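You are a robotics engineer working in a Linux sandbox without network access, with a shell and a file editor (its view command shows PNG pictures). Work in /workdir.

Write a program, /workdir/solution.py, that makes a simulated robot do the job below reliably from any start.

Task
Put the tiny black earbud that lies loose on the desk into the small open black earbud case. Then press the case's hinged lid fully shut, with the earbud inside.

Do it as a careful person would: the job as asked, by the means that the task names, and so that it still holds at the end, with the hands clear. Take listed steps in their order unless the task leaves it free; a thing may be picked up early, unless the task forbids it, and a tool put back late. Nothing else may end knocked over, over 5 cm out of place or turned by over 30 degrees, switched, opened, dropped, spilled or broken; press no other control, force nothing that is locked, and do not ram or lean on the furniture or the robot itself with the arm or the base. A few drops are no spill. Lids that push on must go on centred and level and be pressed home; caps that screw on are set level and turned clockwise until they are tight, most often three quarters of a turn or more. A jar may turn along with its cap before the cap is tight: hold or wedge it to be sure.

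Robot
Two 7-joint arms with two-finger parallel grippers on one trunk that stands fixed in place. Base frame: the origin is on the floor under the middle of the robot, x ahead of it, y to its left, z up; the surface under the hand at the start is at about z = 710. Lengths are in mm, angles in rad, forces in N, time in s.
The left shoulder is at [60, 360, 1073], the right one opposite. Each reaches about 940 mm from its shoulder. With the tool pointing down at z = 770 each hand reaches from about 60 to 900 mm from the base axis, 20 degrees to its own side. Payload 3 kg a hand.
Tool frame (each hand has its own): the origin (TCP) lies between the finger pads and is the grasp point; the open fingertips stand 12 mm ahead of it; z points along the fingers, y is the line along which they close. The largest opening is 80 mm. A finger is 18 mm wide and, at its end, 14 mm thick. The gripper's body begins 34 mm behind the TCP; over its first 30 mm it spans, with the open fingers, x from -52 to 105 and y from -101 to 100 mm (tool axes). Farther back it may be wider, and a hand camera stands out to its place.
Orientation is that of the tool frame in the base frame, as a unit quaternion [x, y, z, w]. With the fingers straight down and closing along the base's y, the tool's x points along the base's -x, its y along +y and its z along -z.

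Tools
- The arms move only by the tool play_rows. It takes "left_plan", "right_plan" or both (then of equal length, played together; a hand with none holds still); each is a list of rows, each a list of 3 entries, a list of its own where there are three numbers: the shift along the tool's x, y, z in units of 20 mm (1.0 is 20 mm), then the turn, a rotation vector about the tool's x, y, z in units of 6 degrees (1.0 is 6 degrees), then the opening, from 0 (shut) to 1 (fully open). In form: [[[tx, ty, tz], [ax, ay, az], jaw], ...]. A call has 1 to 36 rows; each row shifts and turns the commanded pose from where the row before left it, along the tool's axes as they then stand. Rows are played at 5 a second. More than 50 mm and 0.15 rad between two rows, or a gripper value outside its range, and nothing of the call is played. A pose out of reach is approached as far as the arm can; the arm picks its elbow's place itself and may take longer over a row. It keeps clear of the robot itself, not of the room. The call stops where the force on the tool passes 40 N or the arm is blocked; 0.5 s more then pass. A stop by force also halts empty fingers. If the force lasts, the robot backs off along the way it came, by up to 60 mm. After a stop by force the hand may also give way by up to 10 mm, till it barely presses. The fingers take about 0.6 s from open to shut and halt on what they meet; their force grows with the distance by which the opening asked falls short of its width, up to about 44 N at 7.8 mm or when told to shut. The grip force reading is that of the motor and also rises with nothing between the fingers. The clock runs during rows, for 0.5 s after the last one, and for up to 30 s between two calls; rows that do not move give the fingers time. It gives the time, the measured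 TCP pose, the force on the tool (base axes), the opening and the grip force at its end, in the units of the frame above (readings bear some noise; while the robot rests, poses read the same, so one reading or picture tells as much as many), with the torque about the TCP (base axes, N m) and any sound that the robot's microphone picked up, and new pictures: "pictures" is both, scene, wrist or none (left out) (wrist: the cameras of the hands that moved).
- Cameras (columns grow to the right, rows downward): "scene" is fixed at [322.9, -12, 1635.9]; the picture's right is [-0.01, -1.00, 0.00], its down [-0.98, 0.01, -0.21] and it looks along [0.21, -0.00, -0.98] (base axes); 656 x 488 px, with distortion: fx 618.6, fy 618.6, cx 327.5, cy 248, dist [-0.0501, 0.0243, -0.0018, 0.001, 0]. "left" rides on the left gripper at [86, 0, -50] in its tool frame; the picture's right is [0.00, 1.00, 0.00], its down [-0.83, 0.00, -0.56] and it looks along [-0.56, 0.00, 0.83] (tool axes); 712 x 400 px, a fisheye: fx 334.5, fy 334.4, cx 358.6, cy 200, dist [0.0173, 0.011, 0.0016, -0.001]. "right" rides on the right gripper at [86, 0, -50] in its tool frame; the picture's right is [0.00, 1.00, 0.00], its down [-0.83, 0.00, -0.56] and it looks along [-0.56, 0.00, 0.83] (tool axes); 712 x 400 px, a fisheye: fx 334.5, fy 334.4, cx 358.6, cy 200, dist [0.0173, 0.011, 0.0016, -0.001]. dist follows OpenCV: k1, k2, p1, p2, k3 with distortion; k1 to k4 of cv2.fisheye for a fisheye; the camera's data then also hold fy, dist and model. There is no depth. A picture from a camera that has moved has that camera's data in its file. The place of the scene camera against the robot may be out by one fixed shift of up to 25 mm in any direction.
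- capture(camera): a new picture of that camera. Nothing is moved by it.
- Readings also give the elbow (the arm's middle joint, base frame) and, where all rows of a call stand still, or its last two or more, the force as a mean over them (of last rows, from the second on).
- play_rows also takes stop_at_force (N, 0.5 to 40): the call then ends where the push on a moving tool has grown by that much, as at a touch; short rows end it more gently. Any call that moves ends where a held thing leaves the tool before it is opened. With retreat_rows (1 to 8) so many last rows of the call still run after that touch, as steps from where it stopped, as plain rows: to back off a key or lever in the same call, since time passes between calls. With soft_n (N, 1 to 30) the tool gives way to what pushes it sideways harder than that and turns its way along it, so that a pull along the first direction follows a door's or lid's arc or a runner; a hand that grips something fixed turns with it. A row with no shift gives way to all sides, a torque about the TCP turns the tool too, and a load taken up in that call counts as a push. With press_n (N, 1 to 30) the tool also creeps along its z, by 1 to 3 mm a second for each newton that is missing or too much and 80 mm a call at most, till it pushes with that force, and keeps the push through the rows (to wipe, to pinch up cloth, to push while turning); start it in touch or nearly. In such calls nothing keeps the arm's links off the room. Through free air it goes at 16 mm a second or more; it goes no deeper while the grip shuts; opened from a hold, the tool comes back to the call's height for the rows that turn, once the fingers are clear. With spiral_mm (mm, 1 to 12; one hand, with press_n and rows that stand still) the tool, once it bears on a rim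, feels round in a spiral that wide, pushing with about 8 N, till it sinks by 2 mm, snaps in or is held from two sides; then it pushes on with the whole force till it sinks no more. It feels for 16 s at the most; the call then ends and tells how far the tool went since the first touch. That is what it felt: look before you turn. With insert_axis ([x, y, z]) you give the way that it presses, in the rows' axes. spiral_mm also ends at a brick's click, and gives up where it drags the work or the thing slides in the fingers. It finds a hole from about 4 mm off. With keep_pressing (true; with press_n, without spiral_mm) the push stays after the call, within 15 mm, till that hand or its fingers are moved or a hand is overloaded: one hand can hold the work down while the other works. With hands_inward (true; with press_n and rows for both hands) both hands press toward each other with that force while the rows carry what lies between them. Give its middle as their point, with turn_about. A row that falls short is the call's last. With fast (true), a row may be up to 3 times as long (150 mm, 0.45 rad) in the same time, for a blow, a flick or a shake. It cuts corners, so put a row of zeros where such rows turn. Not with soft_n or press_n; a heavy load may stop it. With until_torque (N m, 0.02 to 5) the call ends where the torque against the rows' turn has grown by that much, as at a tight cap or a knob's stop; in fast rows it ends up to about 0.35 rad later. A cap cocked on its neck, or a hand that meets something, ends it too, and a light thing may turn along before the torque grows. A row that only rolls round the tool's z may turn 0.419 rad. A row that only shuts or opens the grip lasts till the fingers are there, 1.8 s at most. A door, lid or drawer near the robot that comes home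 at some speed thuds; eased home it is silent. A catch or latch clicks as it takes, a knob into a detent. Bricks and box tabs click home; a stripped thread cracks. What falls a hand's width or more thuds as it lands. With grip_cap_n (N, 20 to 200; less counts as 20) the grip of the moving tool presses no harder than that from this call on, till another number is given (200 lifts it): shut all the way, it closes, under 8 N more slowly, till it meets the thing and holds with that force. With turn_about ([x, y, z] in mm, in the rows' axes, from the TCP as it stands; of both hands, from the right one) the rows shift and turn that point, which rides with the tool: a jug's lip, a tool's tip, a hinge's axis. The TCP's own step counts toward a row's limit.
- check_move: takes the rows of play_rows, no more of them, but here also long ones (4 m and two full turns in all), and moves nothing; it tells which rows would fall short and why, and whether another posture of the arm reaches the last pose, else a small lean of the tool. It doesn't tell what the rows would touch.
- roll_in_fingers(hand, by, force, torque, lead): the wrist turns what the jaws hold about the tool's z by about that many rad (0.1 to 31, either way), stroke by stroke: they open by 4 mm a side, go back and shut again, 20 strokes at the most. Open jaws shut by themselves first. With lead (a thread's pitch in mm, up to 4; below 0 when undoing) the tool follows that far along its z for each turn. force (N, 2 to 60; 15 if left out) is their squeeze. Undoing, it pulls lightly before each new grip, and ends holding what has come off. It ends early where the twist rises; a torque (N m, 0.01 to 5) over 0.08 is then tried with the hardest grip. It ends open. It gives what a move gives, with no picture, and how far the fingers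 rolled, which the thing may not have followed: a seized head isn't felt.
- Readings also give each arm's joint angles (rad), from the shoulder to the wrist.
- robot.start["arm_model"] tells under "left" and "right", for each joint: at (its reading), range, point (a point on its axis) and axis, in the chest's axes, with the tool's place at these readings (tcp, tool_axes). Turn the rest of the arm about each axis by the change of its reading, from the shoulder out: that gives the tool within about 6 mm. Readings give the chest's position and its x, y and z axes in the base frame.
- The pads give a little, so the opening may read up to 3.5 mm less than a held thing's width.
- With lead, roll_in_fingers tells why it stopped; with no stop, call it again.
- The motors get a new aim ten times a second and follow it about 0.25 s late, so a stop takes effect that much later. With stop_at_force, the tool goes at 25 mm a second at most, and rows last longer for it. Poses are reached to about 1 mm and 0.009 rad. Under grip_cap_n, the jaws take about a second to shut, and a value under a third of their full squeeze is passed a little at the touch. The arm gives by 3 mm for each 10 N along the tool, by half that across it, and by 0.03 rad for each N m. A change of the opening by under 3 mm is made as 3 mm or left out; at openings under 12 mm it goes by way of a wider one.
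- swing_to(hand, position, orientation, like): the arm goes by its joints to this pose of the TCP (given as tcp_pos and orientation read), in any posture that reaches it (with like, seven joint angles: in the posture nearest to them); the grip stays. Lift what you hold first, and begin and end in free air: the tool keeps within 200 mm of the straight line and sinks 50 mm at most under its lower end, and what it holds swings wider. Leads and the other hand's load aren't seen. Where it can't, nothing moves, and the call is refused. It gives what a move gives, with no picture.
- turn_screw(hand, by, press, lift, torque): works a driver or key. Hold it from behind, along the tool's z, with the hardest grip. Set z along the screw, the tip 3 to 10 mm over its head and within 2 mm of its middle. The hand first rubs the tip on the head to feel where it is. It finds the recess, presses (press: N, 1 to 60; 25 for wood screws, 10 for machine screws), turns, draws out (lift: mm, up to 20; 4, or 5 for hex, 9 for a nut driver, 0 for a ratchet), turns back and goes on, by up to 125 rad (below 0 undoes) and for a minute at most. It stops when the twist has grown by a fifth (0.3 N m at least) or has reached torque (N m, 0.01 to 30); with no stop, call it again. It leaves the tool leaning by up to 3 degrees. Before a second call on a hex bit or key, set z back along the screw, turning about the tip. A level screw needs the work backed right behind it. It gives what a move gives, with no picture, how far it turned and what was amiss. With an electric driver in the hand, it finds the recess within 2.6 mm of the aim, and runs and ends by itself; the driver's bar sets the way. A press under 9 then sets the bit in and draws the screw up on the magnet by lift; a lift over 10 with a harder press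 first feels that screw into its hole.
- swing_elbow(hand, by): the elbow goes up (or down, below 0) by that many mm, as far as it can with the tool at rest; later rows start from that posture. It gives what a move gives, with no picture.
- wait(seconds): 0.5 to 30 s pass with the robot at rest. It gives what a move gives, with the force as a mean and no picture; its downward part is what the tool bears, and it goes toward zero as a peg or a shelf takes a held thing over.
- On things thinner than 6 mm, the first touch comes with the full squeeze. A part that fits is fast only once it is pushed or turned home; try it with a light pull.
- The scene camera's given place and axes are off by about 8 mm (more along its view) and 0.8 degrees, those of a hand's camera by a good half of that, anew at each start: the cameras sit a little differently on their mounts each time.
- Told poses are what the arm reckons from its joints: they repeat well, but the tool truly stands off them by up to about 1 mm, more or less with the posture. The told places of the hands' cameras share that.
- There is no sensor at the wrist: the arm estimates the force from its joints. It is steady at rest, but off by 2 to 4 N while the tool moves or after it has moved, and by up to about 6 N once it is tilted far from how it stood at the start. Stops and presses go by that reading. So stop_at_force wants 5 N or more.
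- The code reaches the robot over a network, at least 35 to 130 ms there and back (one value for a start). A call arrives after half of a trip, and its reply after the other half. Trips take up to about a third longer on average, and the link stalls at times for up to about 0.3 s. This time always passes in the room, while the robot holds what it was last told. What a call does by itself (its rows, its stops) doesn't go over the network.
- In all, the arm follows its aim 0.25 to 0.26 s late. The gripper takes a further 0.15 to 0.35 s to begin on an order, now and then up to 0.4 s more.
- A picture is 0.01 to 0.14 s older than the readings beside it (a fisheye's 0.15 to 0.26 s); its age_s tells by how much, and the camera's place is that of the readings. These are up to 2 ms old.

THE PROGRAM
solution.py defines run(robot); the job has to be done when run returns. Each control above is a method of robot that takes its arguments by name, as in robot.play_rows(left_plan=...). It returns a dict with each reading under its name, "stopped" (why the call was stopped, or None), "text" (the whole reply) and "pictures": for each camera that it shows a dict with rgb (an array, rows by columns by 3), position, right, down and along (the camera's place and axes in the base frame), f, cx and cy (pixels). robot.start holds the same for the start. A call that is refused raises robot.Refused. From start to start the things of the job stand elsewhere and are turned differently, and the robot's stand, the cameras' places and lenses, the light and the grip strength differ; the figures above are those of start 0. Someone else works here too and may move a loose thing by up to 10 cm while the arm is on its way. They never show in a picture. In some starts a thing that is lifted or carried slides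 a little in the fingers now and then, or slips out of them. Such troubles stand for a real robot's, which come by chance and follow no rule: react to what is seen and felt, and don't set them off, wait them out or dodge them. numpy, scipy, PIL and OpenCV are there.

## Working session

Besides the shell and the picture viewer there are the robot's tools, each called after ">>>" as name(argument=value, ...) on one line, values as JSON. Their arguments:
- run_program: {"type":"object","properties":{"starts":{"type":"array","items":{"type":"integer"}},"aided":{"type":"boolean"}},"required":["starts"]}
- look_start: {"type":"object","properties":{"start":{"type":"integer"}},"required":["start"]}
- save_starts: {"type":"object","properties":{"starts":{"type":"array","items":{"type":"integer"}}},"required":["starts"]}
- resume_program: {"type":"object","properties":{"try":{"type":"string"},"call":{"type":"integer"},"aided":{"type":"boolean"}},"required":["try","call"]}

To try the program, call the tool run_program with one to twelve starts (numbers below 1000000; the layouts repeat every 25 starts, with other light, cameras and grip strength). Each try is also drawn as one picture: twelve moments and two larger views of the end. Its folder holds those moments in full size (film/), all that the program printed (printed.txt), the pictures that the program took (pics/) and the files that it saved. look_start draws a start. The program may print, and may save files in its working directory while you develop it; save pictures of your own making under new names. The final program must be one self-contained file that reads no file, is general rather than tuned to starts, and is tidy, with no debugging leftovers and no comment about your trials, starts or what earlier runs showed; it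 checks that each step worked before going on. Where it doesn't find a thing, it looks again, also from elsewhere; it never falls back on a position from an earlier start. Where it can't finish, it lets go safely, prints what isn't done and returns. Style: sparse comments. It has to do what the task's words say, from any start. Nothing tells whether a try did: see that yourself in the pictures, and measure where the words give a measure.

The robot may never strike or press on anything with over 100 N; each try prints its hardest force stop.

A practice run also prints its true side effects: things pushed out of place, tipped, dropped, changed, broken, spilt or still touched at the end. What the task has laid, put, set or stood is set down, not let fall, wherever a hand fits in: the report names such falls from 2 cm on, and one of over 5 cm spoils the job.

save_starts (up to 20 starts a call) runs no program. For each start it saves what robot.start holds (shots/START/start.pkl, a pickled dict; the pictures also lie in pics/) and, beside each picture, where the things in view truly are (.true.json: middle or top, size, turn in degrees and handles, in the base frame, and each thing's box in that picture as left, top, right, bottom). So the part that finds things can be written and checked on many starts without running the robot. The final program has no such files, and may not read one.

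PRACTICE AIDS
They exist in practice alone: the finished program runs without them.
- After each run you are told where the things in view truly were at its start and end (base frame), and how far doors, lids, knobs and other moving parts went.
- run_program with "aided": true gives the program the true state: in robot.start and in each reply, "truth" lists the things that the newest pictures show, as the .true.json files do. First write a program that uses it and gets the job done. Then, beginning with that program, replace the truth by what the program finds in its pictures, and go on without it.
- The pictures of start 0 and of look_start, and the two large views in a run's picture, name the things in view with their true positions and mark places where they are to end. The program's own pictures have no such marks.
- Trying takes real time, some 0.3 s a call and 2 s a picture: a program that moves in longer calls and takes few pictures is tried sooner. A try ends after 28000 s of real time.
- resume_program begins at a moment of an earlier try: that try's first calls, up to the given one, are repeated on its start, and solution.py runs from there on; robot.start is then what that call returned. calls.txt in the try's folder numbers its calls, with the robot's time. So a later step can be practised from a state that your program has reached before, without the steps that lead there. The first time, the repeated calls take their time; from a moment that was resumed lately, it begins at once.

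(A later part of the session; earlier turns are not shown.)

```bash
cd /workdir; ls; ls src dev runs; wc -l src/*; cat src/a_geometry.py
```

```text
dev
pics
runs
shots
solution.py
src
start0
summ.py
dev:
aided.py
build.sh
cam.py
d1.pkl
e1.py
e2.py
e3.py
fake.py
feas.py
feas2.py
feas3.py
fit0.py
kin0.py
lib0.py
log1.pkl
log2.pkl
log3.pkl
m1.py
m2.py
mk.sh
t1.py
t2.py
t3.py
t4.py
t5.py
t6.py
v1.py
v10.py
v2.py
v3.py
v4.py
v5.py
v6.py
v7.py
v8.py
v9.py
x_lid.py
x_lid2.py
x_lid3.py
x_lid4.py

runs:
003_start23
004_start0
005_start24
006_start12
007_start0
007_start2
008_start0
008_start25
008_start50
009_start0
009_start25
009_start50
010_start0
010_start25
010_start50
010_start75
011_start50
011_start75
012_start50
012_start75
013_start0
013_start10
013_start16
013_start19
013_start22
013_start3

src:
a_geometry.py
c_arm.py
d_plan.py
e_job.py
  260 src/a_geometry.py
  122 src/c_arm.py
  319 src/d_plan.py
  135 src/e_job.py
  836 total
"""Put the loose earbud into its open case, then press the lid shut.

Lengths are in mm and angles in degrees. The place of a thing is [x, y, z, yaw], with the lid's
angle added for the case. A hand pose is [x, y, z, yaw, pitch, opening].
"""
import functools

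import cv2
import numpy as np
from scipy import ndimage, optimize, signal
from scipy.spatial.transform import Rotation

DESK = 710.0
MAT = 4.0

CASE_HALF = np.array([32.65, 17.65])
CASE_CORNER, CASE_WALL, CASE_FLOOR, CASE_RIM = 14.0, 2.4, 3.5, 20.0
HINGE = np.array([0.0, 17.2, CASE_RIM])
LID, LID_OPEN = 12.3, 100.0
UPRIGHT, LEANING = 58, 48  # a lid that stands steeper than the first is drawn over to the second
BUD_RADIUS, BUD_HEIGHT = 9.0, 12.0

RELEASE = 5.0  # the jaws open by this much to let go inside the case
ROOMY, TIGHT = 22.0, 7.0  # wanted and least distance from the furniture


class Retry(Exception):
    """A step did not work; look again and start it anew."""


class OutOfReach(Retry):
    """The working hand has no safe way to do a step."""


# ---------------------------------------------------------------- geometry

def unit(v):
    return v / np.linalg.norm(v, axis=-1, keepdims=True)


def wrap(angle, period=360):
    return (angle + period / 2) % period - period / 2


def combine(*choices):
    return np.stack(np.meshgrid(*choices, indexing="ij"), -1).reshape(-1, len(choices)).astype(float)


def heading(angle):
    return np.stack([np.cos(np.radians(angle)), np.sin(np.radians(angle))], -1)


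def turn(axis, angle):
    return Rotation.from_euler(axis, angle, degrees=True).as_matrix()


def to_world(points, place):
    return points @ turn("z", place[3]).T + place[:3]


def to_local(points, place):
    return (points - place[:3]) @ turn("z", place[3])


def attach(poses, place):
    """Poses given in a thing's frame, in the base frame."""
    return np.concatenate([to_world(poses[..., :3], place), poses[..., 3:] + [place[3], 0, 0]], -1)


def tool_axes(pose):
    yaw, pitch = np.radians(pose[..., 3]), np.radians(pose[..., 4])
    c, s, level, lean = np.cos(yaw), np.sin(yaw), np.cos(pitch), np.sin(pitch)
    columns = ([-c * level, -s * level, lean], [-s, c, 0 * c], [-c * lean, -s * lean, -level])
    return np.stack([np.stack(column, -1) for column in columns], -1)


def shifted(poses, by):
    return poses + np.concatenate([by, np.zeros_like(by)], -1)


def raised(poses, by):
    return poses + [0, 0, by, 0, 0, 0]


def opened(poses, opening):
    return poses * [1, 1, 1, 1, 1, 0] + [0, 0, 0, 0, 0, opening]


def span(a, b):
    """About how far the hand's outer parts go between two poses."""
    return np.linalg.norm((b - a) * [1, 1, 1, 2.7, 3, 0.3], axis=-1)


def between(path, step):
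    """Evenly spaced poses along the path or paths, without the first."""
    legs = [np.linspace(a, b, int(span(a, b).max(initial=0) // step) + 2)[1:] for a, b in zip(path[:-1], path[1:])]
    return np.concatenate([path[:0], *legs])


def box_points(low, high, step):
    points = combine(*(np.linspace(a, b, int((b - a) / step) + 2) for a, b in zip(low, high)))
    return points[((points == low) | (points == high)).any(1)]


def circle(radius, z, count):
    angle = np.linspace(0, 2 * np.pi, count, endpoint=False)
    return np.c_[radius * np.cos(angle), radius * np.sin(angle), np.full(count, z)]


def box_gap(points, low, high, corner=0.0):
    """Signed distance from a box whose upright edges are rounded."""
    x, y, z = np.moveaxis(np.maximum(np.subtract(low, points), np.subtract(points, high)), -1, 0)
    return edge_gap(edge_gap(x + corner, y + corner) - corner, z)


def rod_gap(points, a, b, radius, far_radius=None):
    length = np.linalg.norm(np.subtract(b, a))
    offset = points - a
    along = offset @ np.subtract(b, a) / length
    across = np.sqrt(np.maximum((offset ** 2).sum(-1) - along ** 2, 0))
    across -= np.interp(along, [0, length], [radius, far_radius or radius])
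    return edge_gap(across, np.maximum(-along, along - length))


def edge_gap(a, b):
    return np.hypot(np.maximum(a, 0), np.maximum(b, 0)) + np.minimum(np.maximum(a, b), 0)


def lid_gap(points, case):
    shut = (to_local(points, case) - HINGE) @ turn("x", -case[4]) + HINGE
    return box_gap(shut, [*-CASE_HALF, CASE_RIM], [*CASE_HALF, CASE_RIM + LID], CASE_CORNER)


def case_gap(points, case):
    gap = np.linalg.norm(points - case[:3], axis=-1) - 75
    near = gap < 30
    local, inner = to_local(points[near], case), CASE_HALF - CASE_WALL
    body = np.maximum(box_gap(local, [*-CASE_HALF, 0], [*CASE_HALF, CASE_RIM], CASE_CORNER),
                      -box_gap(local, [*-inner, CASE_FLOOR], [*inner, 99], CASE_CORNER - CASE_WALL))
    gap[near] = np.minimum(body, lid_gap(points[near], case))
    return gap


def bud_gap(points, bud):
    return rod_gap(points, bud[:3], bud[:3] + [0, 0, BUD_HEIGHT], BUD_RADIUS)


# ---------------------------------------------------------------- the hand's shape, in the tool frame

def marked(points, side):
    """Points with a fourth entry: 1 or -1 on a finger, 0 where they don't move with the jaws."""
    return np.c_[points * [1, side or 1, 1], np.full(len(points), side)]


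FINGER_TIP = box_points([-8.75, 0, -4.6], [8.75, 14.3, 12], 4.5)
FINGER_LINK = np.array([(x, 12 + out * 10 + y, -4.6 - back) for x, y, back, out in
                        ((x, y, back, min(back / 16.4, 1)) for x, y, back in
                         box_points([-10.5, -4, 3], [10.5, 4.5, 29], 7))])
FINGERS = np.vstack([marked(part, side) for side in (1, -1) for part in (FINGER_TIP, FINGER_LINK)])
TIP_SKIN = np.vstack([marked(box_points([-8.75, 0, -4.6], [8.75, 14.3, 12], 0.8), side) for side in (1, -1)])
PALM = marked(np.vstack([
    box_points([-21, -102, -118], [21, 102, -34], 17),
    box_points([-53, -17, -85], [-30, 17, -47], 18),
    box_points([72, -15, -85], [106, 15, -50], 18),
    box_points([-22, -92, -160], [22, -45, -118], 24),
    np.linspace([25, 0, -103], [75, 0, -80], 5),
    circle(33, -95, 10),
    *(circle(45, z, 14) for z in range(-112, -300, -22))]), 0)
HAND = np.vstack([FINGERS, PALM])


def placed(shape, poses):
    axes = np.swapaxes(tool_axes(poses), -1, -2)
    spread = shape[:, 3:] * (poses[..., None, 5:] / 2 * axes[..., 1:2, :])
    return shape[:, :3] @ axes + spread + poses[..., None, :3]


def least(gap, shape, poses):
    """The smallest gap of any point of the shape, for each pose."""
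    flat = poses.reshape(-1, 6)
    gaps = [gap(placed(shape, flat[i:i + 200])).min(1) for i in range(0, len(flat), 200)]
    return np.concatenate(gaps or [[]]).reshape(poses.shape[:-1])


def tip_drop(pitch):
    """How far the lowest corner of a finger lies under the TCP."""
    return 12 * np.cos(np.radians(pitch)) + 8.75 * np.abs(np.sin(np.radians(pitch)))


# ---------------------------------------------------------------- the workstation

class Room:
    """The desk and what stands on it, laid out from the near left corner of its mat."""

    FRONT, LEFT, MAT_DEPTH = -4.5, 397.5, 338.5
    MIC = np.array([121.5, 216.5, 149.5])
    MIC_AXIS = np.array([-0.385, -0.894, -0.232])
    CELL = 8.0

    def __init__(self, corner):
        self.corner = corner
        self.origin = corner[:3] + [-400, -480, -10]
        shape = (135, 150, 85)
        cells = np.moveaxis(np.indices(shape, np.float32), 0, -1) * self.CELL + self.origin
        self.field = np.array([self.furniture(to_local(layer, corner)) for layer in cells], np.float32)

    def furniture(self, p):
        mic, axis = self.MIC, self.MIC_AXIS
        return np.min([
            rod_gap(p, mic + 75 * axis, mic + 63 * axis, 21, 28),
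            rod_gap(p, mic + 63 * axis, mic - 65 * axis, 28),
            rod_gap(p, mic - 60 * axis, mic - 130 * axis, 20),
            rod_gap(p, [157, 310, 178], [258, 357, 174], 19),  # the microphone's boom
            rod_gap(p, [33, 325, 90], [248, 352, 115], 15),
            rod_gap(p, [33, 325, 0], [33, 325, 110], 20),
            rod_gap(p, [248, 352, 90], [248, 352, 195], 20),
            box_gap(p, [-18, 285, -20], [65, 361, 20]),
            rod_gap(p, [318.5, 98.5, 0], [318.5, 98.5, 172], 31, 42),  # tumbler
            box_gap(p, [160, 385, -20], [255, 570, 192]),  # headset
            box_gap(p, [2, -600, -20], [228, -162, 28]),  # keyboard
            box_gap(p, [342, -900, -20], [800, 22, 165]),  # phone, monitors and their riser
            box_gap(p, [362, -900, -20], [800, 152, 100]),
            box_gap(p, [447, -900, 220], [800, 158, 700]),
            box_gap(p, [455, 220, -20], [800, 370, 280])], 0)  # lamp

    def gap(self, points):
        cells = np.moveaxis((points - self.origin) / self.CELL, -1, 0)
        return ndimage.map_coordinates(self.field, cells, order=1, mode="nearest", prefilter=False)

    def mat_gap(self, points):
        return box_gap(to_local(points, self.corner), [0, -900, -400], [self.MAT_DEPTH, 0, MAT], 8)

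    def ground_gap(self, points):
        """Distance from the desk top, the mat and the robot's own shelf."""
        gap = points[..., 2] - DESK
        low = gap < 60
        desk = edge_gap(gap[low], -3 - self.from_edge(points[low]))
        shelf = box_gap(points[low], [-500, -900, 0], [185, 900, 742])
        gap[low] = np.min([desk, self.mat_gap(points[low]), shelf], 0)
        return gap

    def sky(self, place):
        """How much room there is above a place."""
        return self.gap(place[:3] + np.outer([70, 110, 150, 190], [0, 0, 1])).min()

    def bay(self):
        """Points of the bare desk with plenty of room above them."""
        points = to_world(combine(range(40, 180, 10), range(45, 200, 10), [0]), self.corner)
        return points[[self.sky(point) > 62 for point in points], :2]

    def from_mat_edge(self, points):
        return np.abs(self.mat_gap(points * [1, 1, 0] + [0, 0, DESK - 200]))

    def level(self, points):
        return DESK + MAT * (self.mat_gap(points * [1, 1, 0] + [0, 0, DESK]) < 0)

    def from_edge(self, points):
        local = to_local(points, self.corner)
        return np.minimum(local[..., 0] - self.FRONT, self.LEFT - local[..., 1])
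```

```bash
cd /workdir; cat src/c_arm.py src/d_plan.py
```

```text
# ---------------------------------------------------------------- one arm

class Arm:
    def __init__(self, robot, side):
        self.robot, self.side = robot, side
        model = robot.start["arm_model"][side]
        chest, origin = np.array(robot.start["chest axes"]), np.array(robot.start["chest position"])
        self.zero, self.limits = np.array(model["at"]), np.array(model["range"])
        self.pivots, self.axes = np.array(model["point"]) @ chest + origin, unit(np.array(model["axis"]) @ chest)
        self.tcp, self.tool = np.array(model["tcp"]) @ chest + origin, (np.array(model["tool_axes"]) @ chest).T
        self.home = np.array([390, 440 if side == "left" else -440, 1080, 0, 0, 80.0])
        self.mount = np.zeros(6)
        self.squeezing = False
        self.reply = robot.start
        self.pose = np.zeros(6)
        self.resync()

    def read(self, name):
        return np.array(self.reply[f"{self.side}_{name}"], float)

    def measured(self):
        return self.read("tcp_pos"), Rotation.from_quat(self.read("orientation")).as_matrix()

    def resync(self):
        self.aim = position, axes = self.measured()
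        yaw = np.degrees(np.arctan2(-axes[0, 1], axes[1, 1]))
        pitch = np.degrees(np.arctan2(axes[2, 0], -axes[2, 2]))
        self.pose = np.r_[position, self.pose[3] + wrap(yaw - self.pose[3]), pitch, self.read("width")]

    def play(self, poses, hold=0, **options):
        """One row for each pose. Returns what was heard; a stop raises Retry."""
        poses = list(poses) + [poses[-1]] * hold
        heard = ""
        for first in range(0, len(poses), 36):
            rows = []
            for pose in poses[first:first + 36]:
                (position, axes), self.aim, self.pose = self.aim, (pose[:3], tool_axes(pose)), pose
                twist = Rotation.from_matrix(axes.T @ self.aim[1]).as_rotvec(degrees=True)
                jaw = 0.0 if self.squeezing else float(np.clip(pose[5] / 80, 0, 1))
                rows.append([((pose[:3] - position) @ axes / 20).tolist(), (twist / 6).tolist(), jaw])
            try:
                self.reply = self.robot.play_rows(**{f"{self.side}_plan": rows}, **options)
            except self.robot.Refused as refusal:
                self.resync()
                raise Retry(f"a move was refused: {refusal}")
            heard += " ".join(line for line in self.reply["text"].splitlines() if line.startswith("heard"))
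            if self.reply["stopped"] or "now the measured one" in self.reply["text"]:
                self.resync()
                raise Retry(f"the arm stopped: {self.reply['stopped']}")
        return heard

    def move(self, *path, step=8.0, **options):
        poses = []
        for goal in path:
            start = poses[-1] if poses else self.pose
            if span(start, goal) > 0.01 or not poses:
                poses += [*between(np.array([start, goal]), step), goal]
        return self.play(poses, **options)

    def squeeze(self):
        self.squeezing = True
        self.play([self.pose], hold=9, grip_cap_n=20)
        self.pose = opened(self.pose, self.read("width"))
        return self.pose[5]

    def release(self, opening):
        self.squeezing = False
        self.play([opened(self.pose, opening)], hold=4)

    def unwrapped(self, strokes):
        """The strokes with their yaw in the turn that suits the last joint."""
        way = np.sign(self.axes[6] @ self.tool[:, 2])
        middle = self.pose[3] + way * np.degrees(self.read("joint angles")[6] - self.limits[6].mean())
        strokes = strokes.copy()
        strokes[..., 3] += middle + wrap(strokes[:, :1, 3] - middle) - strokes[:, :1, 3]
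        return strokes

    def within_reach(self, poses):
        """A quick test: whether the wrist can lie within an arm's length of the shoulder."""
        along = tool_axes(poses)[..., 2]
        offset = poses[..., :3] - 207 * along - self.pivots[0]
        ahead = (offset * along).sum(-1)
        return np.hypot(np.linalg.norm(offset - ahead[..., None] * along, axis=-1) - 88, ahead) < 716

    def chain(self, joints):
        axes, shift = np.tile(np.eye(3), (len(joints), 1, 1)), np.zeros((len(joints), 3))
        pivots, hinges = [], []
        for pivot, axis, angle in zip(self.pivots, self.axes, (joints - self.zero).T):
            pivots.append(axes @ pivot + shift)
            hinges.append(axes @ axis)
            axes = axes @ Rotation.from_rotvec(np.outer(angle, axis)).as_matrix()
            shift = pivots[-1] - axes @ pivot
        return axes @ self.tcp + shift, axes @ self.tool, np.array(pivots), np.array(hinges)

    def slack(self, room, path, jump=False):
        """Joint travel (rad) left along paths, moving as the controller does; below 0 where one fails.

        With jump, the way to a path's first pose doesn't count.
        """
        path = np.concatenate([np.broadcast_to(self.pose, path[:1].shape), path])
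        joints = np.tile(self.read("joint angles"), (path.shape[1], 1))
        low, high = self.limits.T.copy()
        low[3] = 0.6  # the arm is stretched out near this elbow angle
        slack = np.ones(len(joints))
        lead = len(between(path[:2], 25)) - 1 if jump else 0
        for number, poses in enumerate(between(path, 25)):
            for _ in range(2):
                tcp, axes, pivots, hinges = self.chain(joints)
                twist = Rotation.from_matrix(tool_axes(poses) @ np.swapaxes(axes, 1, 2)).as_rotvec()
                error = np.c_[(poses[:, :3] - tcp) / 1000, twist]
                jacobian = np.concatenate([np.cross(hinges, tcp - pivots) / 1000, hinges], -1).transpose(1, 2, 0)
                square = jacobian @ np.swapaxes(jacobian, 1, 2) + 1e-5 * np.eye(6)
                change = (np.swapaxes(jacobian, 1, 2) @ np.linalg.solve(square, error[..., None]))[..., 0]
                joints = joints + np.clip(change, -0.3, 0.3)
            elbow, wrist, offset = pivots[3], pivots[4], hinges[5] * 78
            links = np.array([wrist, wrist + offset, wrist + offset + 0.25 * (elbow - wrist), (wrist + elbow) / 2, elbow])
            failed = (room.gap(links).min(0) < 68) | (np.abs(error).max(1) > 0.02)
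            if number >= lead:
                slack = np.minimum(slack, np.where(failed, -1, np.minimum(joints - low, high - joints).min(1) - 0.1))
        return slack


# ---------------------------------------------------------------- strokes: a few poses that do one thing, with a cost

def corners(strokes):
    return np.swapaxes(strokes, 0, 1)


def steps(strokes, step=7):
    """The poses along the strokes, last first."""
    return np.concatenate([between(corners(strokes), step)[::-1], strokes[None, :, 0]])


def keeps(poses, *rules):
    """Which strokes, given as their poses step by step, obey every rule (gap, shape, margin)."""
    clear = np.ones(poses.shape[1], bool)
    for step in poses:
        for gap, shape, margin in rules:
            clear[clear] = least(gap, shape, step[clear]) > margin
    return clear


def open_case_gap(points):
    return case_gap(points, np.array([0, 0, 0, 0, LID_OPEN]))


def dipping(goal, rise, slant=1):
    """Strokes that come down to the goal, along the fingers or (slant 0) upright."""
    down = tool_axes(goal)[..., 2]
    down[:, :2] *= np.reshape(slant, (-1, 1))
    return np.stack([shifted(goal, down * (rise / down[:, 2])[:, None]), goal], 1)


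def tip_over(spot, height, yaw, pitch, side):
    """Poses with a fingertip's lowest part at that spot; side 0 is both fingers, shut."""
    poses = np.c_[np.zeros((len(yaw), 2)), height + tip_drop(pitch), yaw, pitch, 80 * np.abs(side)]
    tip = np.c_[-8.75 * np.sign(pitch), 47 * side, np.full(len(yaw), 12)]
    poses[:, :2] = spot - np.einsum("nij,nj->ni", tool_axes(poses), tip)[:, :2]
    return poses


def pick_strokes(bud):
    """Grips from all sides. Off centre, one finger sweeps the earbud to the other."""
    grips = np.array([(46, 0), (64, 16), (64, -16), (80, 22), (80, -22), (80, 27), (80, -27)])
    hovers = np.array([(0, 30, 0), (25, 25, 4), (-25, 25, 4), (40, 12, 9), (-40, 12, 9)])
    yaw, pitch, grip, hover = combine(range(0, 360, 6), (-50, -40, -30, -25, -18, -10, 0, 10, 20, 28, 35, 41, 46),
                                      range(len(grips)), range(len(hovers))).T
    (opening, aside), (back, up, penalty) = grips[grip.astype(int)].T, hovers[hover.astype(int)].T
    goal = np.c_[bud[:2] + heading(yaw - 90) * aside[:, None], bud[2] + 1.5 + tip_drop(pitch), yaw, pitch, opening]
    cost = penalty + (pitch / 12) ** 2 + (aside / 7) ** 2 + (wrap(yaw - bud[3], 90) / 16) ** 2
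    cost += np.abs(wrap(yaw - bud[3], 180)) / 45
    return np.stack([shifted(goal, np.c_[heading(yaw) * back[:, None], up]), goal], 1), cost


def held_bud(pitch):
    """The earbud's points in the tool frame after a grip at that pitch."""
    points = np.vstack([circle(BUD_RADIUS - inset, z, 8) for z, inset in ((0, 2), (3, 0.5), (BUD_HEIGHT - 3, 0.5))])
    return marked((points - [0, 0, 1.5 + tip_drop(pitch)]) @ tool_axes(np.array([0, 0, 0, 0, pitch])), 0)


@functools.cache
def insert_strokes(grip_pitch, width):
    """In the case's frame, each as deep as it can go: jaws that close along its length fit in."""
    cargo, found, costs = held_bud(grip_pitch), [], []
    left = combine(range(0, 360, 10), range(-42, 43, 6), (0, -12, 12))
    for fall, across in combine((1, 5, 10, 14, 17.5), (0, -2, 2)):
        yaw, pitch, along = left.T
        goal = np.c_[np.zeros((len(left), 3)), yaw, pitch, np.full(len(left), width)]
        points = placed(cargo, goal)
        goal[:, :2] = np.c_[along, 0 * along + across] - points[..., :2].mean(1)
        goal[:, 2] = CASE_FLOOR + fall + np.maximum(tip_drop(pitch) + 1.5, -points[..., 2].min(1))
        strokes = dipping(goal, CASE_RIM + 11 - CASE_FLOOR - fall)
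        fit = keeps(steps(strokes), (open_case_gap, FINGERS, 2), (open_case_gap, cargo, 0.8), (open_case_gap, PALM, 4))
        fit[fit] = keeps(steps(opened(strokes[fit], width + RELEASE)), (open_case_gap, FINGERS, 0.7))
        found.append(strokes[fit])
        costs.append(((pitch / 10) ** 2 + np.abs(along) / 3 + abs(across) + 1.3 * fall)[fit])
        left = left[~fit]
    return np.concatenate(found), np.concatenate(costs)


def lid_spot(length, depth, angle):
    """Where a point of the lid lies, that far from the hinge and from the lid's rim."""
    return HINGE + turn("x", -angle) @ [0, -length, depth]


@functools.cache
def shut_strokes(angle):
    """In the case's frame: a fingertip rides on the lid as it turns.

    The hinge is too stiff for a level push, which would only slide the case. So an upright lid is
    drawn over by its top edge while the finger bears on it; after that it can be pressed down.
    """
    yaw, pitch, side, along = combine(range(0, 360, 10), range(-48, 49, 6), (0, 1, -1), (0, -10, 10)).T
    ahead, aside = np.abs(heading(yaw)).T
    sole = np.where(side, 7, 14) * ahead + 8.75 * aside * (pitch == 0)  # half the tip's lowest part, across the case
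    if angle > UPRIGHT:
        spots = [lid_spot(35.3, 6, stage) + [0, 0, 2] for stage in (angle, (angle + LEANING) / 2, LEANING)]
        back = 0 * sole
    else:
        spots = [lid_spot(27, LID, stage) for stage in (angle, angle / 2, 0)]
        back = sole
    spots = [spots[0] + [0, 0, 16], *spots, spots[-1] * [1, 1, 0] + [0, 0, spots[0][2] + 8]]
    strokes = np.stack([tip_over(np.c_[along, across + back], height, yaw, pitch, side) for _, across, height in spots], 1)
    fit = keeps(corners(strokes), (open_case_gap, PALM, 4))
    cost = (pitch / 12) ** 2 + (14 - sole) / 2 + 4 * np.abs(side) + np.abs(along) / 3
    return strokes[fit], cost[fit]


def riding(pose, case, end):
    """From above the lid: the poses that keep the fingertip on it, without slipping, till it stands at end."""
    poses, count = [], int((case[4] - end) / 5) + 2
    forward = np.r_[heading(case[3] - 90), 0] * np.radians(case[4] - end) / (count - 1)
    for angle in np.linspace(case[4], end, count):
        for _ in range(8):
            gaps = lid_gap(points := placed(TIP_SKIN, pose), [*case[:4], angle])
            pose = raised(pose, -gaps.min())
        poses.append(pose)
        pose = shifted(pose, forward * (points[gaps.argmin(), 2] - case[2] - CASE_RIM))
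    return np.array(poses)


@functools.cache
def hook_strokes(along):
    """In the case's frame: one finger dips into it, that far from its middle."""
    found, costs = [], []
    left = combine(range(0, 360, 10), range(-48, 49, 6), (1, -1), (0, 1))
    for depth, inward, across in combine((9, 6), (0, 4), (0, -4, 4)):
        yaw, pitch, side, slant = left.T
        goal = tip_over(np.array([along - np.sign(along) * inward, across]), CASE_RIM - depth, yaw, pitch, side)
        strokes = dipping(goal, depth + 7, slant)
        fit = keeps(steps(strokes), (open_case_gap, FINGERS, 2.2))
        fit[fit] = keeps(corners(strokes[fit]), (open_case_gap, PALM, 6))
        found.append(strokes[fit])
        costs.append(((pitch / 12) ** 2 + inward / 2 + abs(across) / 2 + 9 - depth)[fit])
        left = left[~fit]
    return np.concatenate(found), np.concatenate(costs)


def view_strokes(target, yaw, distance, slant):
    """Poses from which the hand's camera has the target in the middle of its picture."""
    swing, tilt, scale = combine(range(-60, 61, 15), range(-25, 16, 5), (0.85, 1, 1.15)).T
    poses = np.c_[np.zeros((len(swing), 3)), yaw + swing, 34 - slant + tilt, np.zeros(len(swing))]
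    sight = [86, 0, -50] + np.outer(scale * distance, [-0.56, 0, 0.83])
    poses[:, :3] = target - np.einsum("nij,nj->ni", tool_axes(poses), sight)
    return poses[:, None], np.abs(swing) + np.abs(tilt) + 100 * np.abs(scale - 1)


def trailed(case, along, pulls, count=12):
    """The places that the case passes while a finger inside draws it along; it swings in behind the finger."""
    places, step = [np.tile(case, (len(pulls), 1))], pulls * (1 - 6 / np.linalg.norm(pulls, axis=1, keepdims=True)) / count
    for _ in range(count):
        place = places[-1].copy()
        lever = along * heading(place[:, 3])
        place[:, 3] += np.degrees(lever[:, 0] * step[:, 1] - lever[:, 1] * step[:, 0]) / (along ** 2 + 25 ** 2)
        place[:, :2] += lever + step - along * heading(place[:, 3])
        places.append(place)
    return np.array(places)


# ---------------------------------------------------------------- planning

class Planner:
    """Chooses strokes and routes for one arm among the furniture, the case and the earbud."""

    MARGINS = np.array([ROOMY, 11.0])
    VIAS = np.vstack([circle(radius, z, count) for radius, count in ((0, 1), (45, 8), (90, 12), (140, 12), (210, 12))
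                      for z in (0, 15, 50, 130, 240)])

    def __init__(self, arm, room, case, bud, grip=None):
        self.arm, self.room, self.case, self.bud, self.grip = arm, room, case, bud, grip
        self.shape = HAND if grip is None else np.vstack([HAND, held_bud(grip[0])])

    def case_gap(self, points):
        return np.full(points.shape[:-1], 99.0) if self.case is None else case_gap(points, self.case)

    def bud_gap(self, points):
        return np.full(points.shape[:-1], 99.0) if self.bud is None else bud_gap(points, self.bud)

    def gaps(self, poses):
        """For each pose, its distance from the furniture and from all else."""
        points = placed(self.shape, poses)
        low = points[..., 2] < DESK + 75
        others = np.full(low.shape, 99.0)
        others[low] = np.min([gap(points[low]) for gap in (self.room.ground_gap, self.case_gap, self.bud_gap)], 0)
        return np.stack([self.room.gap(points).min(-1), others.min(-1)], -1)

    def rank(self, strokes, cost, fits=None, tight=TIGHT, count=6):
        """The best few strokes that are safe and within reach, as (cost, stroke)."""
        strokes = self.arm.unwrapped(strokes)
        travel = span(self.arm.pose, strokes[:, 0])
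        cost = cost + 0.01 * travel + 2 * (travel > 12)
        order = np.argsort(cost)
        order = order[self.arm.within_reach(strokes[order]).all(1)]
        best = []
        for batch in np.array_split(order, len(order) // 400 + 1):
            if not len(batch) or len(best) >= count and best[-1][0] < cost[batch[0]]:
                break
            batch = batch[keeps(corners(strokes[batch]), (self.room.gap, PALM[::6], tight),
                                (self.room.gap, self.shape, tight), (self.room.ground_gap, PALM, 6))]
            if len(batch) and fits:
                batch = batch[fits(strokes[batch])]
            if len(batch):
                room = least(self.room.gap, self.shape, steps(strokes[batch], 14)).min(0)
                slack = self.arm.slack(self.room, corners(strokes[batch]), jump=True)
                total = cost[batch] + 2 * np.maximum(ROOMY - room, 0) + 30 * np.maximum(0.2 - slack, 0)
                good = (room > tight) & (slack > 0)
                best = sorted(best + list(zip(total[good], batch[good])))[:count]
        return [(total, strokes[number]) for total, number in best]

    def toll(self, a, b, samples, limits):
        """What straight legs cost: more where they are tight, high when laden or low when not."""
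        poses = np.linspace(a, b, samples)
        gaps, height = self.gaps(poses), poses[..., 2] - DESK
        rate = 1 + ((np.maximum(self.MARGINS - gaps, 0) / [3.5, 3]) ** 2).sum(-1)
        rate += np.maximum(95 - height, 0) / 40 if self.grip is None else np.maximum(height - 50, 0) / 8
        return np.where((gaps < limits).any((0, -1)), np.inf, rate.mean(0) * span(a, b))

    def route(self, stroke):
        """The cheapest free path to the stroke's start with at most two corners, or None."""
        start, goal = self.arm.pose, stroke[0]
        if span(start, goal) < 12:
            return goal[None]
        limits = np.minimum(self.gaps(np.array([start, goal])).min(0) - 1, [TIGHT + 2, 5])
        first, last = shifted(start, self.VIAS), shifted(goal, self.VIAS)
        outer = self.toll(start, first, 10, limits)[:, None] + self.toll(last, goal, 10, limits)
        outer[1:] += 40
        outer[:, 1:] += 40
        bound = outer + span(first[:, None], last)
        found = []
        for batch in np.array_split(np.argsort(bound, axis=None)[:6000], 100):
            i, j = np.unravel_index(batch, bound.shape)
            if np.isinf(bound[i[0], j[0]]) or len(found) > 10 and bound[i[0], j[0]] * 1.5 > found[0][0]:
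                break
            cost = outer[i, j] + self.toll(first[i], last[j], 9, limits)
            found = sorted(found + [entry for entry in zip(cost, i, j) if entry[0] < np.inf])
        paths = np.array([[start, first[i], last[j], *stroke] for _, i, j in found[:200]])
        for path in paths[self.arm.slack(self.room, corners(paths)) > 0] if found else []:
            if (self.gaps(between(path[:4], 8)) > limits).all():
                return path[1:4]
        return None

    def picks(self):
        def fits(strokes):
            closing = [strokes[:, -1] * [1, 1, 1, 1, 1, share] for share in (0.7, 0.45, 0.2)]
            return keeps(np.concatenate([closing, steps(strokes, 12)]),
                         (self.room.ground_gap, FINGERS, 1.2), (self.case_gap, HAND, 4))

        strokes, cost = pick_strokes(self.bud)
        spot = strokes[:, -1, :3]
        good = (self.room.level(spot) == self.bud[2]) & (self.room.from_edge(spot) > 8)
        return self.rank(strokes[good], cost[good], fits)

    def inserts(self, **options):
        strokes, cost = insert_strokes(*self.grip or (0, 17))
        return self.rank(attach(strokes, self.case), cost, **options)

    def shuts(self, **options):
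        strokes, cost = shut_strokes(round(self.case[4] / 4) * 4)
        return self.rank(attach(strokes, self.case), cost, **options)

    def workable(self, tight):
        """Whether what is left to do can be done with the case where it stands."""
        jobs = (self.shuts,) if self.bud is None and self.grip is None else (self.inserts, self.shuts)
        return all(job(tight=tight, count=1) for job in jobs)

    def pulls(self, worker):
        """Strokes that draw the case to where the worker's hand can get at it, or at least toward there.

        Each comes as (cost, stroke, the case's place after it).
        """
        length, direction = combine(range(30, 211, 15), range(0, 360, 12)).T
        pulls = heading(direction) * length[:, None]
        tracks = {along: trailed(self.case, along, pulls) for along in (-16, 16)}
        goals, found = [], []
        for along, track in tracks.items():
            sky = np.array([self.room.sky(place) for place in track[-1]])
            tried = []
            for i in np.flatnonzero(self.passable(track) & (sky > 45)):
                if len(tried) < 5 and all(np.linalg.norm(pulls[i] - pulls[j]) > 25 for j in tried):
                    if Planner(worker, self.room, track[-1, i], self.bud).workable(17):
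                        tried.append(i)
                        found += self.hooks(along, pulls[i], track[:, i], length[i] / 8)
        if not found or min(entry[0] for entry in found) > 50:
            bay = self.room.bay()
            remote = lambda places: np.linalg.norm(places[..., None, :2] - bay, axis=-1).min(-1)
            for along, track in tracks.items():
                left = remote(track[-1])
                useful = np.flatnonzero(self.passable(track) & (left < remote(self.case) - 15) & (length < 100))
                tried = []
                for i in useful[np.argsort((left + length / 2)[useful])]:
                    if len(tried) < 8 and all(np.linalg.norm(pulls[i] - pulls[j]) > 22 for j in tried):
                        tried.append(i)
                        found += self.hooks(along, pulls[i], track[:, i], 30 + (left[i] + length[i]) / 8)
        return sorted(found, key=lambda entry: entry[0])[:8]

    def passable(self, track):
        """Which of the case's tracks stay away from the desk's and the mat's edges and from other things."""
        turned = np.concatenate([heading(track[..., 3]), 0 * track[..., :1]], -1)
        tips = track[..., :3] + np.multiply.outer([-16, 16], turned)
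        clear = True
        for gap, margin in ((self.room.from_edge, 28), (self.room.from_mat_edge, 28), (self.bud_gap, 42), (self.room.gap, 35)):
            gaps = gap(tips).min(0)
            clear &= (gaps > np.minimum(margin, gaps[0] - 1)).all(0)
        return clear

    def hooks(self, along, pull, track, extra):
        def fits(strokes):
            clear = keeps(steps(strokes, 15), (self.room.ground_gap, FINGERS, 3), (self.bud_gap, HAND, 4))
            for share, place in zip(np.linspace(0, 1, len(track))[2::2], track[2::2]):
                poses = strokes[None, clear, 1] + share * np.r_[pull, 0, 0, 0, 0]
                lid = functools.partial(lid_gap, case=place)
                clear[clear] = keeps(poses, (lid, PALM, 5), (lid, FINGERS, 0))
            return clear

        strokes, cost = hook_strokes(along)
        strokes = attach(strokes, self.case)
        strokes = np.concatenate([strokes, shifted(strokes[:, ::-1], np.r_[pull, 0])], 1)
        cost = cost + extra + abs(track[-1, 3] - track[0, 3]) / 8
        return [(*entry, track[-1]) for entry in self.rank(strokes, cost, fits, count=2)]
```

```bash
cd /workdir; cat src/e_job.py dev/aided.py dev/build.sh dev/mk.sh
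```

```text
# ---------------------------------------------------------------- the job

class Job:
    def __init__(self, robot):
        self.robot = robot
        self.arms = [Arm(robot, "right"), Arm(robot, "left")]
        self.room = self.case = self.bud = self.grip = None
        self.stowed = False
        self.way_back = []

    def planner(self, arm=None):
        return Planner(arm or self.arm, self.room, self.case, self.bud, self.grip)

    def go(self, what, ranked):
        """Travel to the start of the best stroke that has a route."""
        for entry in ranked:
            route = self.planner().route(entry[1])
            if route is not None:
                self.way_back = []
                self.arm.move(*route, step=22)
                return entry
        raise OutOfReach(f"no safe way to {what}")

    def park(self):
        poses = np.array([[[*self.arm.home[:3], yaw, 0, 80]] for yaw in range(0, 360, 45)])
        self.go("draw back", self.planner().rank(poses, np.abs(wrap(poses[:, 0, 3])) / 10))

    def use(self, arm):
        if arm is not self.arm:
            self.park()
            self.arm = arm
            self.ready()

    def best_arm(self, what, rank):
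        costs = [min([entry[0] + 8 * (arm is not self.arm) for entry in rank(self.planner(arm))] or [np.inf]) for arm in self.arms]
        if np.isinf(min(costs)):
            raise OutOfReach(f"neither hand can {what}")
        return self.arms[int(np.argmin(costs))]

    def visit(self, target, yaw, distance, slant, opening=80):
        strokes, cost = view_strokes(target, yaw, distance, slant)
        high = keeps(corners(strokes), (self.room.ground_gap, HAND, 70))
        self.go("look", self.planner().rank(opened(strokes[high], opening), cost[high], tight=30))
        return self.look()

    def approach(self, what, kind, rank):
        """Hover at the start of a stroke that was planned from a look taken right there."""
        for attempt in range(5):
            before = self.arm.pose
            entry = self.go(what, rank(self.planner()))
            if attempt and span(before, self.arm.pose) < 20:
                self.way_back = [self.arm.pose]
                return entry
            self.check(kind)
        raise Retry(f"the {kind} does not stay put")

    def make_room(self, worker):
        """Draw the case into the open if the worker's hand can't get at it where it stands."""
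        for _ in range(4):
            if self.planner(worker).workable(12):
                return
            rank = lambda planner: planner.pulls(worker)
            self.use(self.best_arm("draw the case out", rank))
            _, (_, hook, end, way_out), case = self.approach("draw the case out", "case", rank)
            self.arm.move(hook, stop_at_force=10)
            self.way_back = []
            self.arm.move(end, way_out)
            self.case = case
            self.check("case")
        raise Retry("the case is still hard to get at")

    def pick(self):
        _, (hover, goal) = self.approach("grip the earbud", "bud", Planner.picks)
        self.arm.move(goal, stop_at_force=10)
        width = self.arm.squeeze()
        if not 9 < width < 22:
            raise Retry("the earbud is not between the fingers")
        self.grip, self.bud = (goal[4], round(width)), None
        self.arm.move(opened(hover, width))

    def insert(self):
        _, (hover, goal) = self.approach("put the earbud in", "case", Planner.inserts)
        self.arm.move(goal, stop_at_force=8)
        width = self.arm.read("width")
        if width < 8:
            raise Retry("the earbud slipped out")
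        self.arm.release(width + RELEASE)
        self.grip, self.stowed = None, True
        self.arm.move(opened(hover, width + RELEASE))
        self.check("case")

    def feel(self, pose):
        """Come down on a surface expected at this pose; returns how much higher it lies."""
        self.arm.move(raised(pose, 3), step=4, hold=2)
        unloaded = self.arm.read("ft_force")[2]
        for depth in np.arange(0, 5, 0.8):
            self.arm.move(raised(pose, -depth), step=1.5, hold=2)
            rise = self.arm.read("tcp_pos")[2] - pose[2]
            print('feel %.1f %.1f %.1f' % (depth, rise, self.arm.read("ft_force")[2] - unloaded))
            if rise + depth > 1 and self.arm.read("ft_force")[2] - unloaded > 2.5:
                return rise
        raise Retry("the finger did not meet the lid")

    def shut(self):
        _, stroke = self.approach("shut the lid", "case", Planner.shuts)
        if self.case[4] > UPRIGHT:
            arc = riding(stroke[0], self.case, LEANING)
            arc = raised(arc, self.feel(arc[0]))
            arc[:, 2] -= np.linspace(1.7, 0.6, len(arc))
            heard = self.arm.move(*arc, step=3)
            self.case[4] = LEANING
        else:
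            arc = riding(stroke[0], self.case, 0)
            heard = self.arm.move(raised(arc[0], 3), *raised(arc, -1), raised(arc[-1], -2.5), step=3, hold=2)
            self.case[4] = 0
        print(heard, self.arm.read("ft_force"), (self.arm.read("tcp_pos") - arc[-1, :3]).round(1))
        self.arm.move(stroke[-1])
        self.check("case")

    def run(self):
        self.prepare()
        carrier = self.best_arm("grip the earbud", Planner.picks)
        self.make_room(carrier)
        self.use(carrier)
        self.pick()
        self.insert()
        self.use(self.best_arm("shut the lid", Planner.shuts))
        for _ in range(4):
            self.shut()
            if self.case[4] < 2:
                break
        self.park()


# ---- dev: truth-based perception and recording
import pickle, time
LOG = []
def truth_of(reply):
    return {t['name']: t for t in reply.get('truth') or []}
class Aided(Job):
    def shoot(self, cam, tag):
        if cam != 'scene':
            self.arm.reply = self.robot.wait(seconds=0.5)
        r = self.robot.capture(camera=cam)
        self.T = truth_of(r); self.known.update(self.T)
        LOG.append(dict(tag=tag, cam=cam, pic=r['pictures'][cam], read={k: v for k, v in self.arm.reply.items() if k not in ('pictures', 'arm_model', 'truth')}, truth=r.get('truth'),
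                        known={k: self.known.get(k) for k in ('earbud', 'earbud case', 'earbud case lid')}, corner=getattr(self, 'corner', None), laden=self.grip is not None))
        c, l, e = (self.known.get(k) for k in ('earbud case', 'earbud case lid', 'earbud'))
        if tag in ('case', 'bud'): print(' ', tag, self.arm.pose.round(0), 'case', c['centre'], c['yaw'], c['tilt'], l['now'], 'bud', e['centre'], e['yaw'], e['tilt'])
    def look(self):
        self.shoot(self.arm.side, 'view')
    def update(self):
        c, l, e = (self.known.get(k) for k in ('earbud case', 'earbud case lid', 'earbud'))
        self.case = np.array([*c['centre'][:2], self.room.level(np.array(c['centre'])), c['yaw'], l['now']], float)
        if self.grip is None and not self.stowed:
            self.bud = np.array([*e['centre'][:2], self.room.level(np.array(e['centre'])), e['yaw']], float)
    def check(self, kind):
        self.shoot(self.arm.side, kind); self.update()
    def prepare(self):
        self.known = truth_of(self.robot.start)
        for arm in self.arms:
            arm.move(arm.home, step=35)
        self.shoot('scene', 'scene')
        off = next(np.array(self.known[n]['centre'][:2]) - r for n, r in [('microphone', (564, 124)), ('microphone arm', (585, 246)), ('headset', (650, 385)), ('left ctrl key', (556, -296))] if n in self.known)
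        self.corner = np.r_[np.round(off / 50) * 50 + [442.5, -92.5], DESK, 0]
        self.room = Room(self.corner); self.seen = set()
        self.ready()
    def ready(self):
        if self.arm.side in self.seen: return
        self.seen.add(self.arm.side)
        for target, heading, distance, slant, opening in (([120, 110, 0], 0, 400, 14, 44), ([130, 130, 0], 90, 320, 34, 10)):
            self.visit(to_world(np.array(target, float), self.corner), heading, distance, slant, opening)
        self.update()
def run(robot):
    t = time.process_time()
    try:
        Aided(robot).run()
    finally:
        print('cpu', round(time.process_time() - t, 1))
        pickle.dump(LOG, open('log.pkl', 'wb'))
#!/bin/bash
cd /workdir
case $1 in
 aided) cat src/a_geometry.py src/c_arm.py src/d_plan.py src/e_job.py dev/aided.py > solution.py;;
 rec) cat src/a_geometry.py src/b_vision.py src/c_arm.py src/d_plan.py src/e_job.py dev/rec.py > solution.py;;
 final) cat src/a_geometry.py src/b_vision.py src/c_arm.py src/d_plan.py src/e_job.py > solution.py;;
esac
wc -l solution.py
#!/bin/bash
cd /workdir; (cat src/a_geometry.py src/c_arm.py src/d_plan.py src/e_job.py; echo "VARS = $2"; cat $1) > solution.py; echo 0 > /tmp/counter; chmod 666 /tmp/counter
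```

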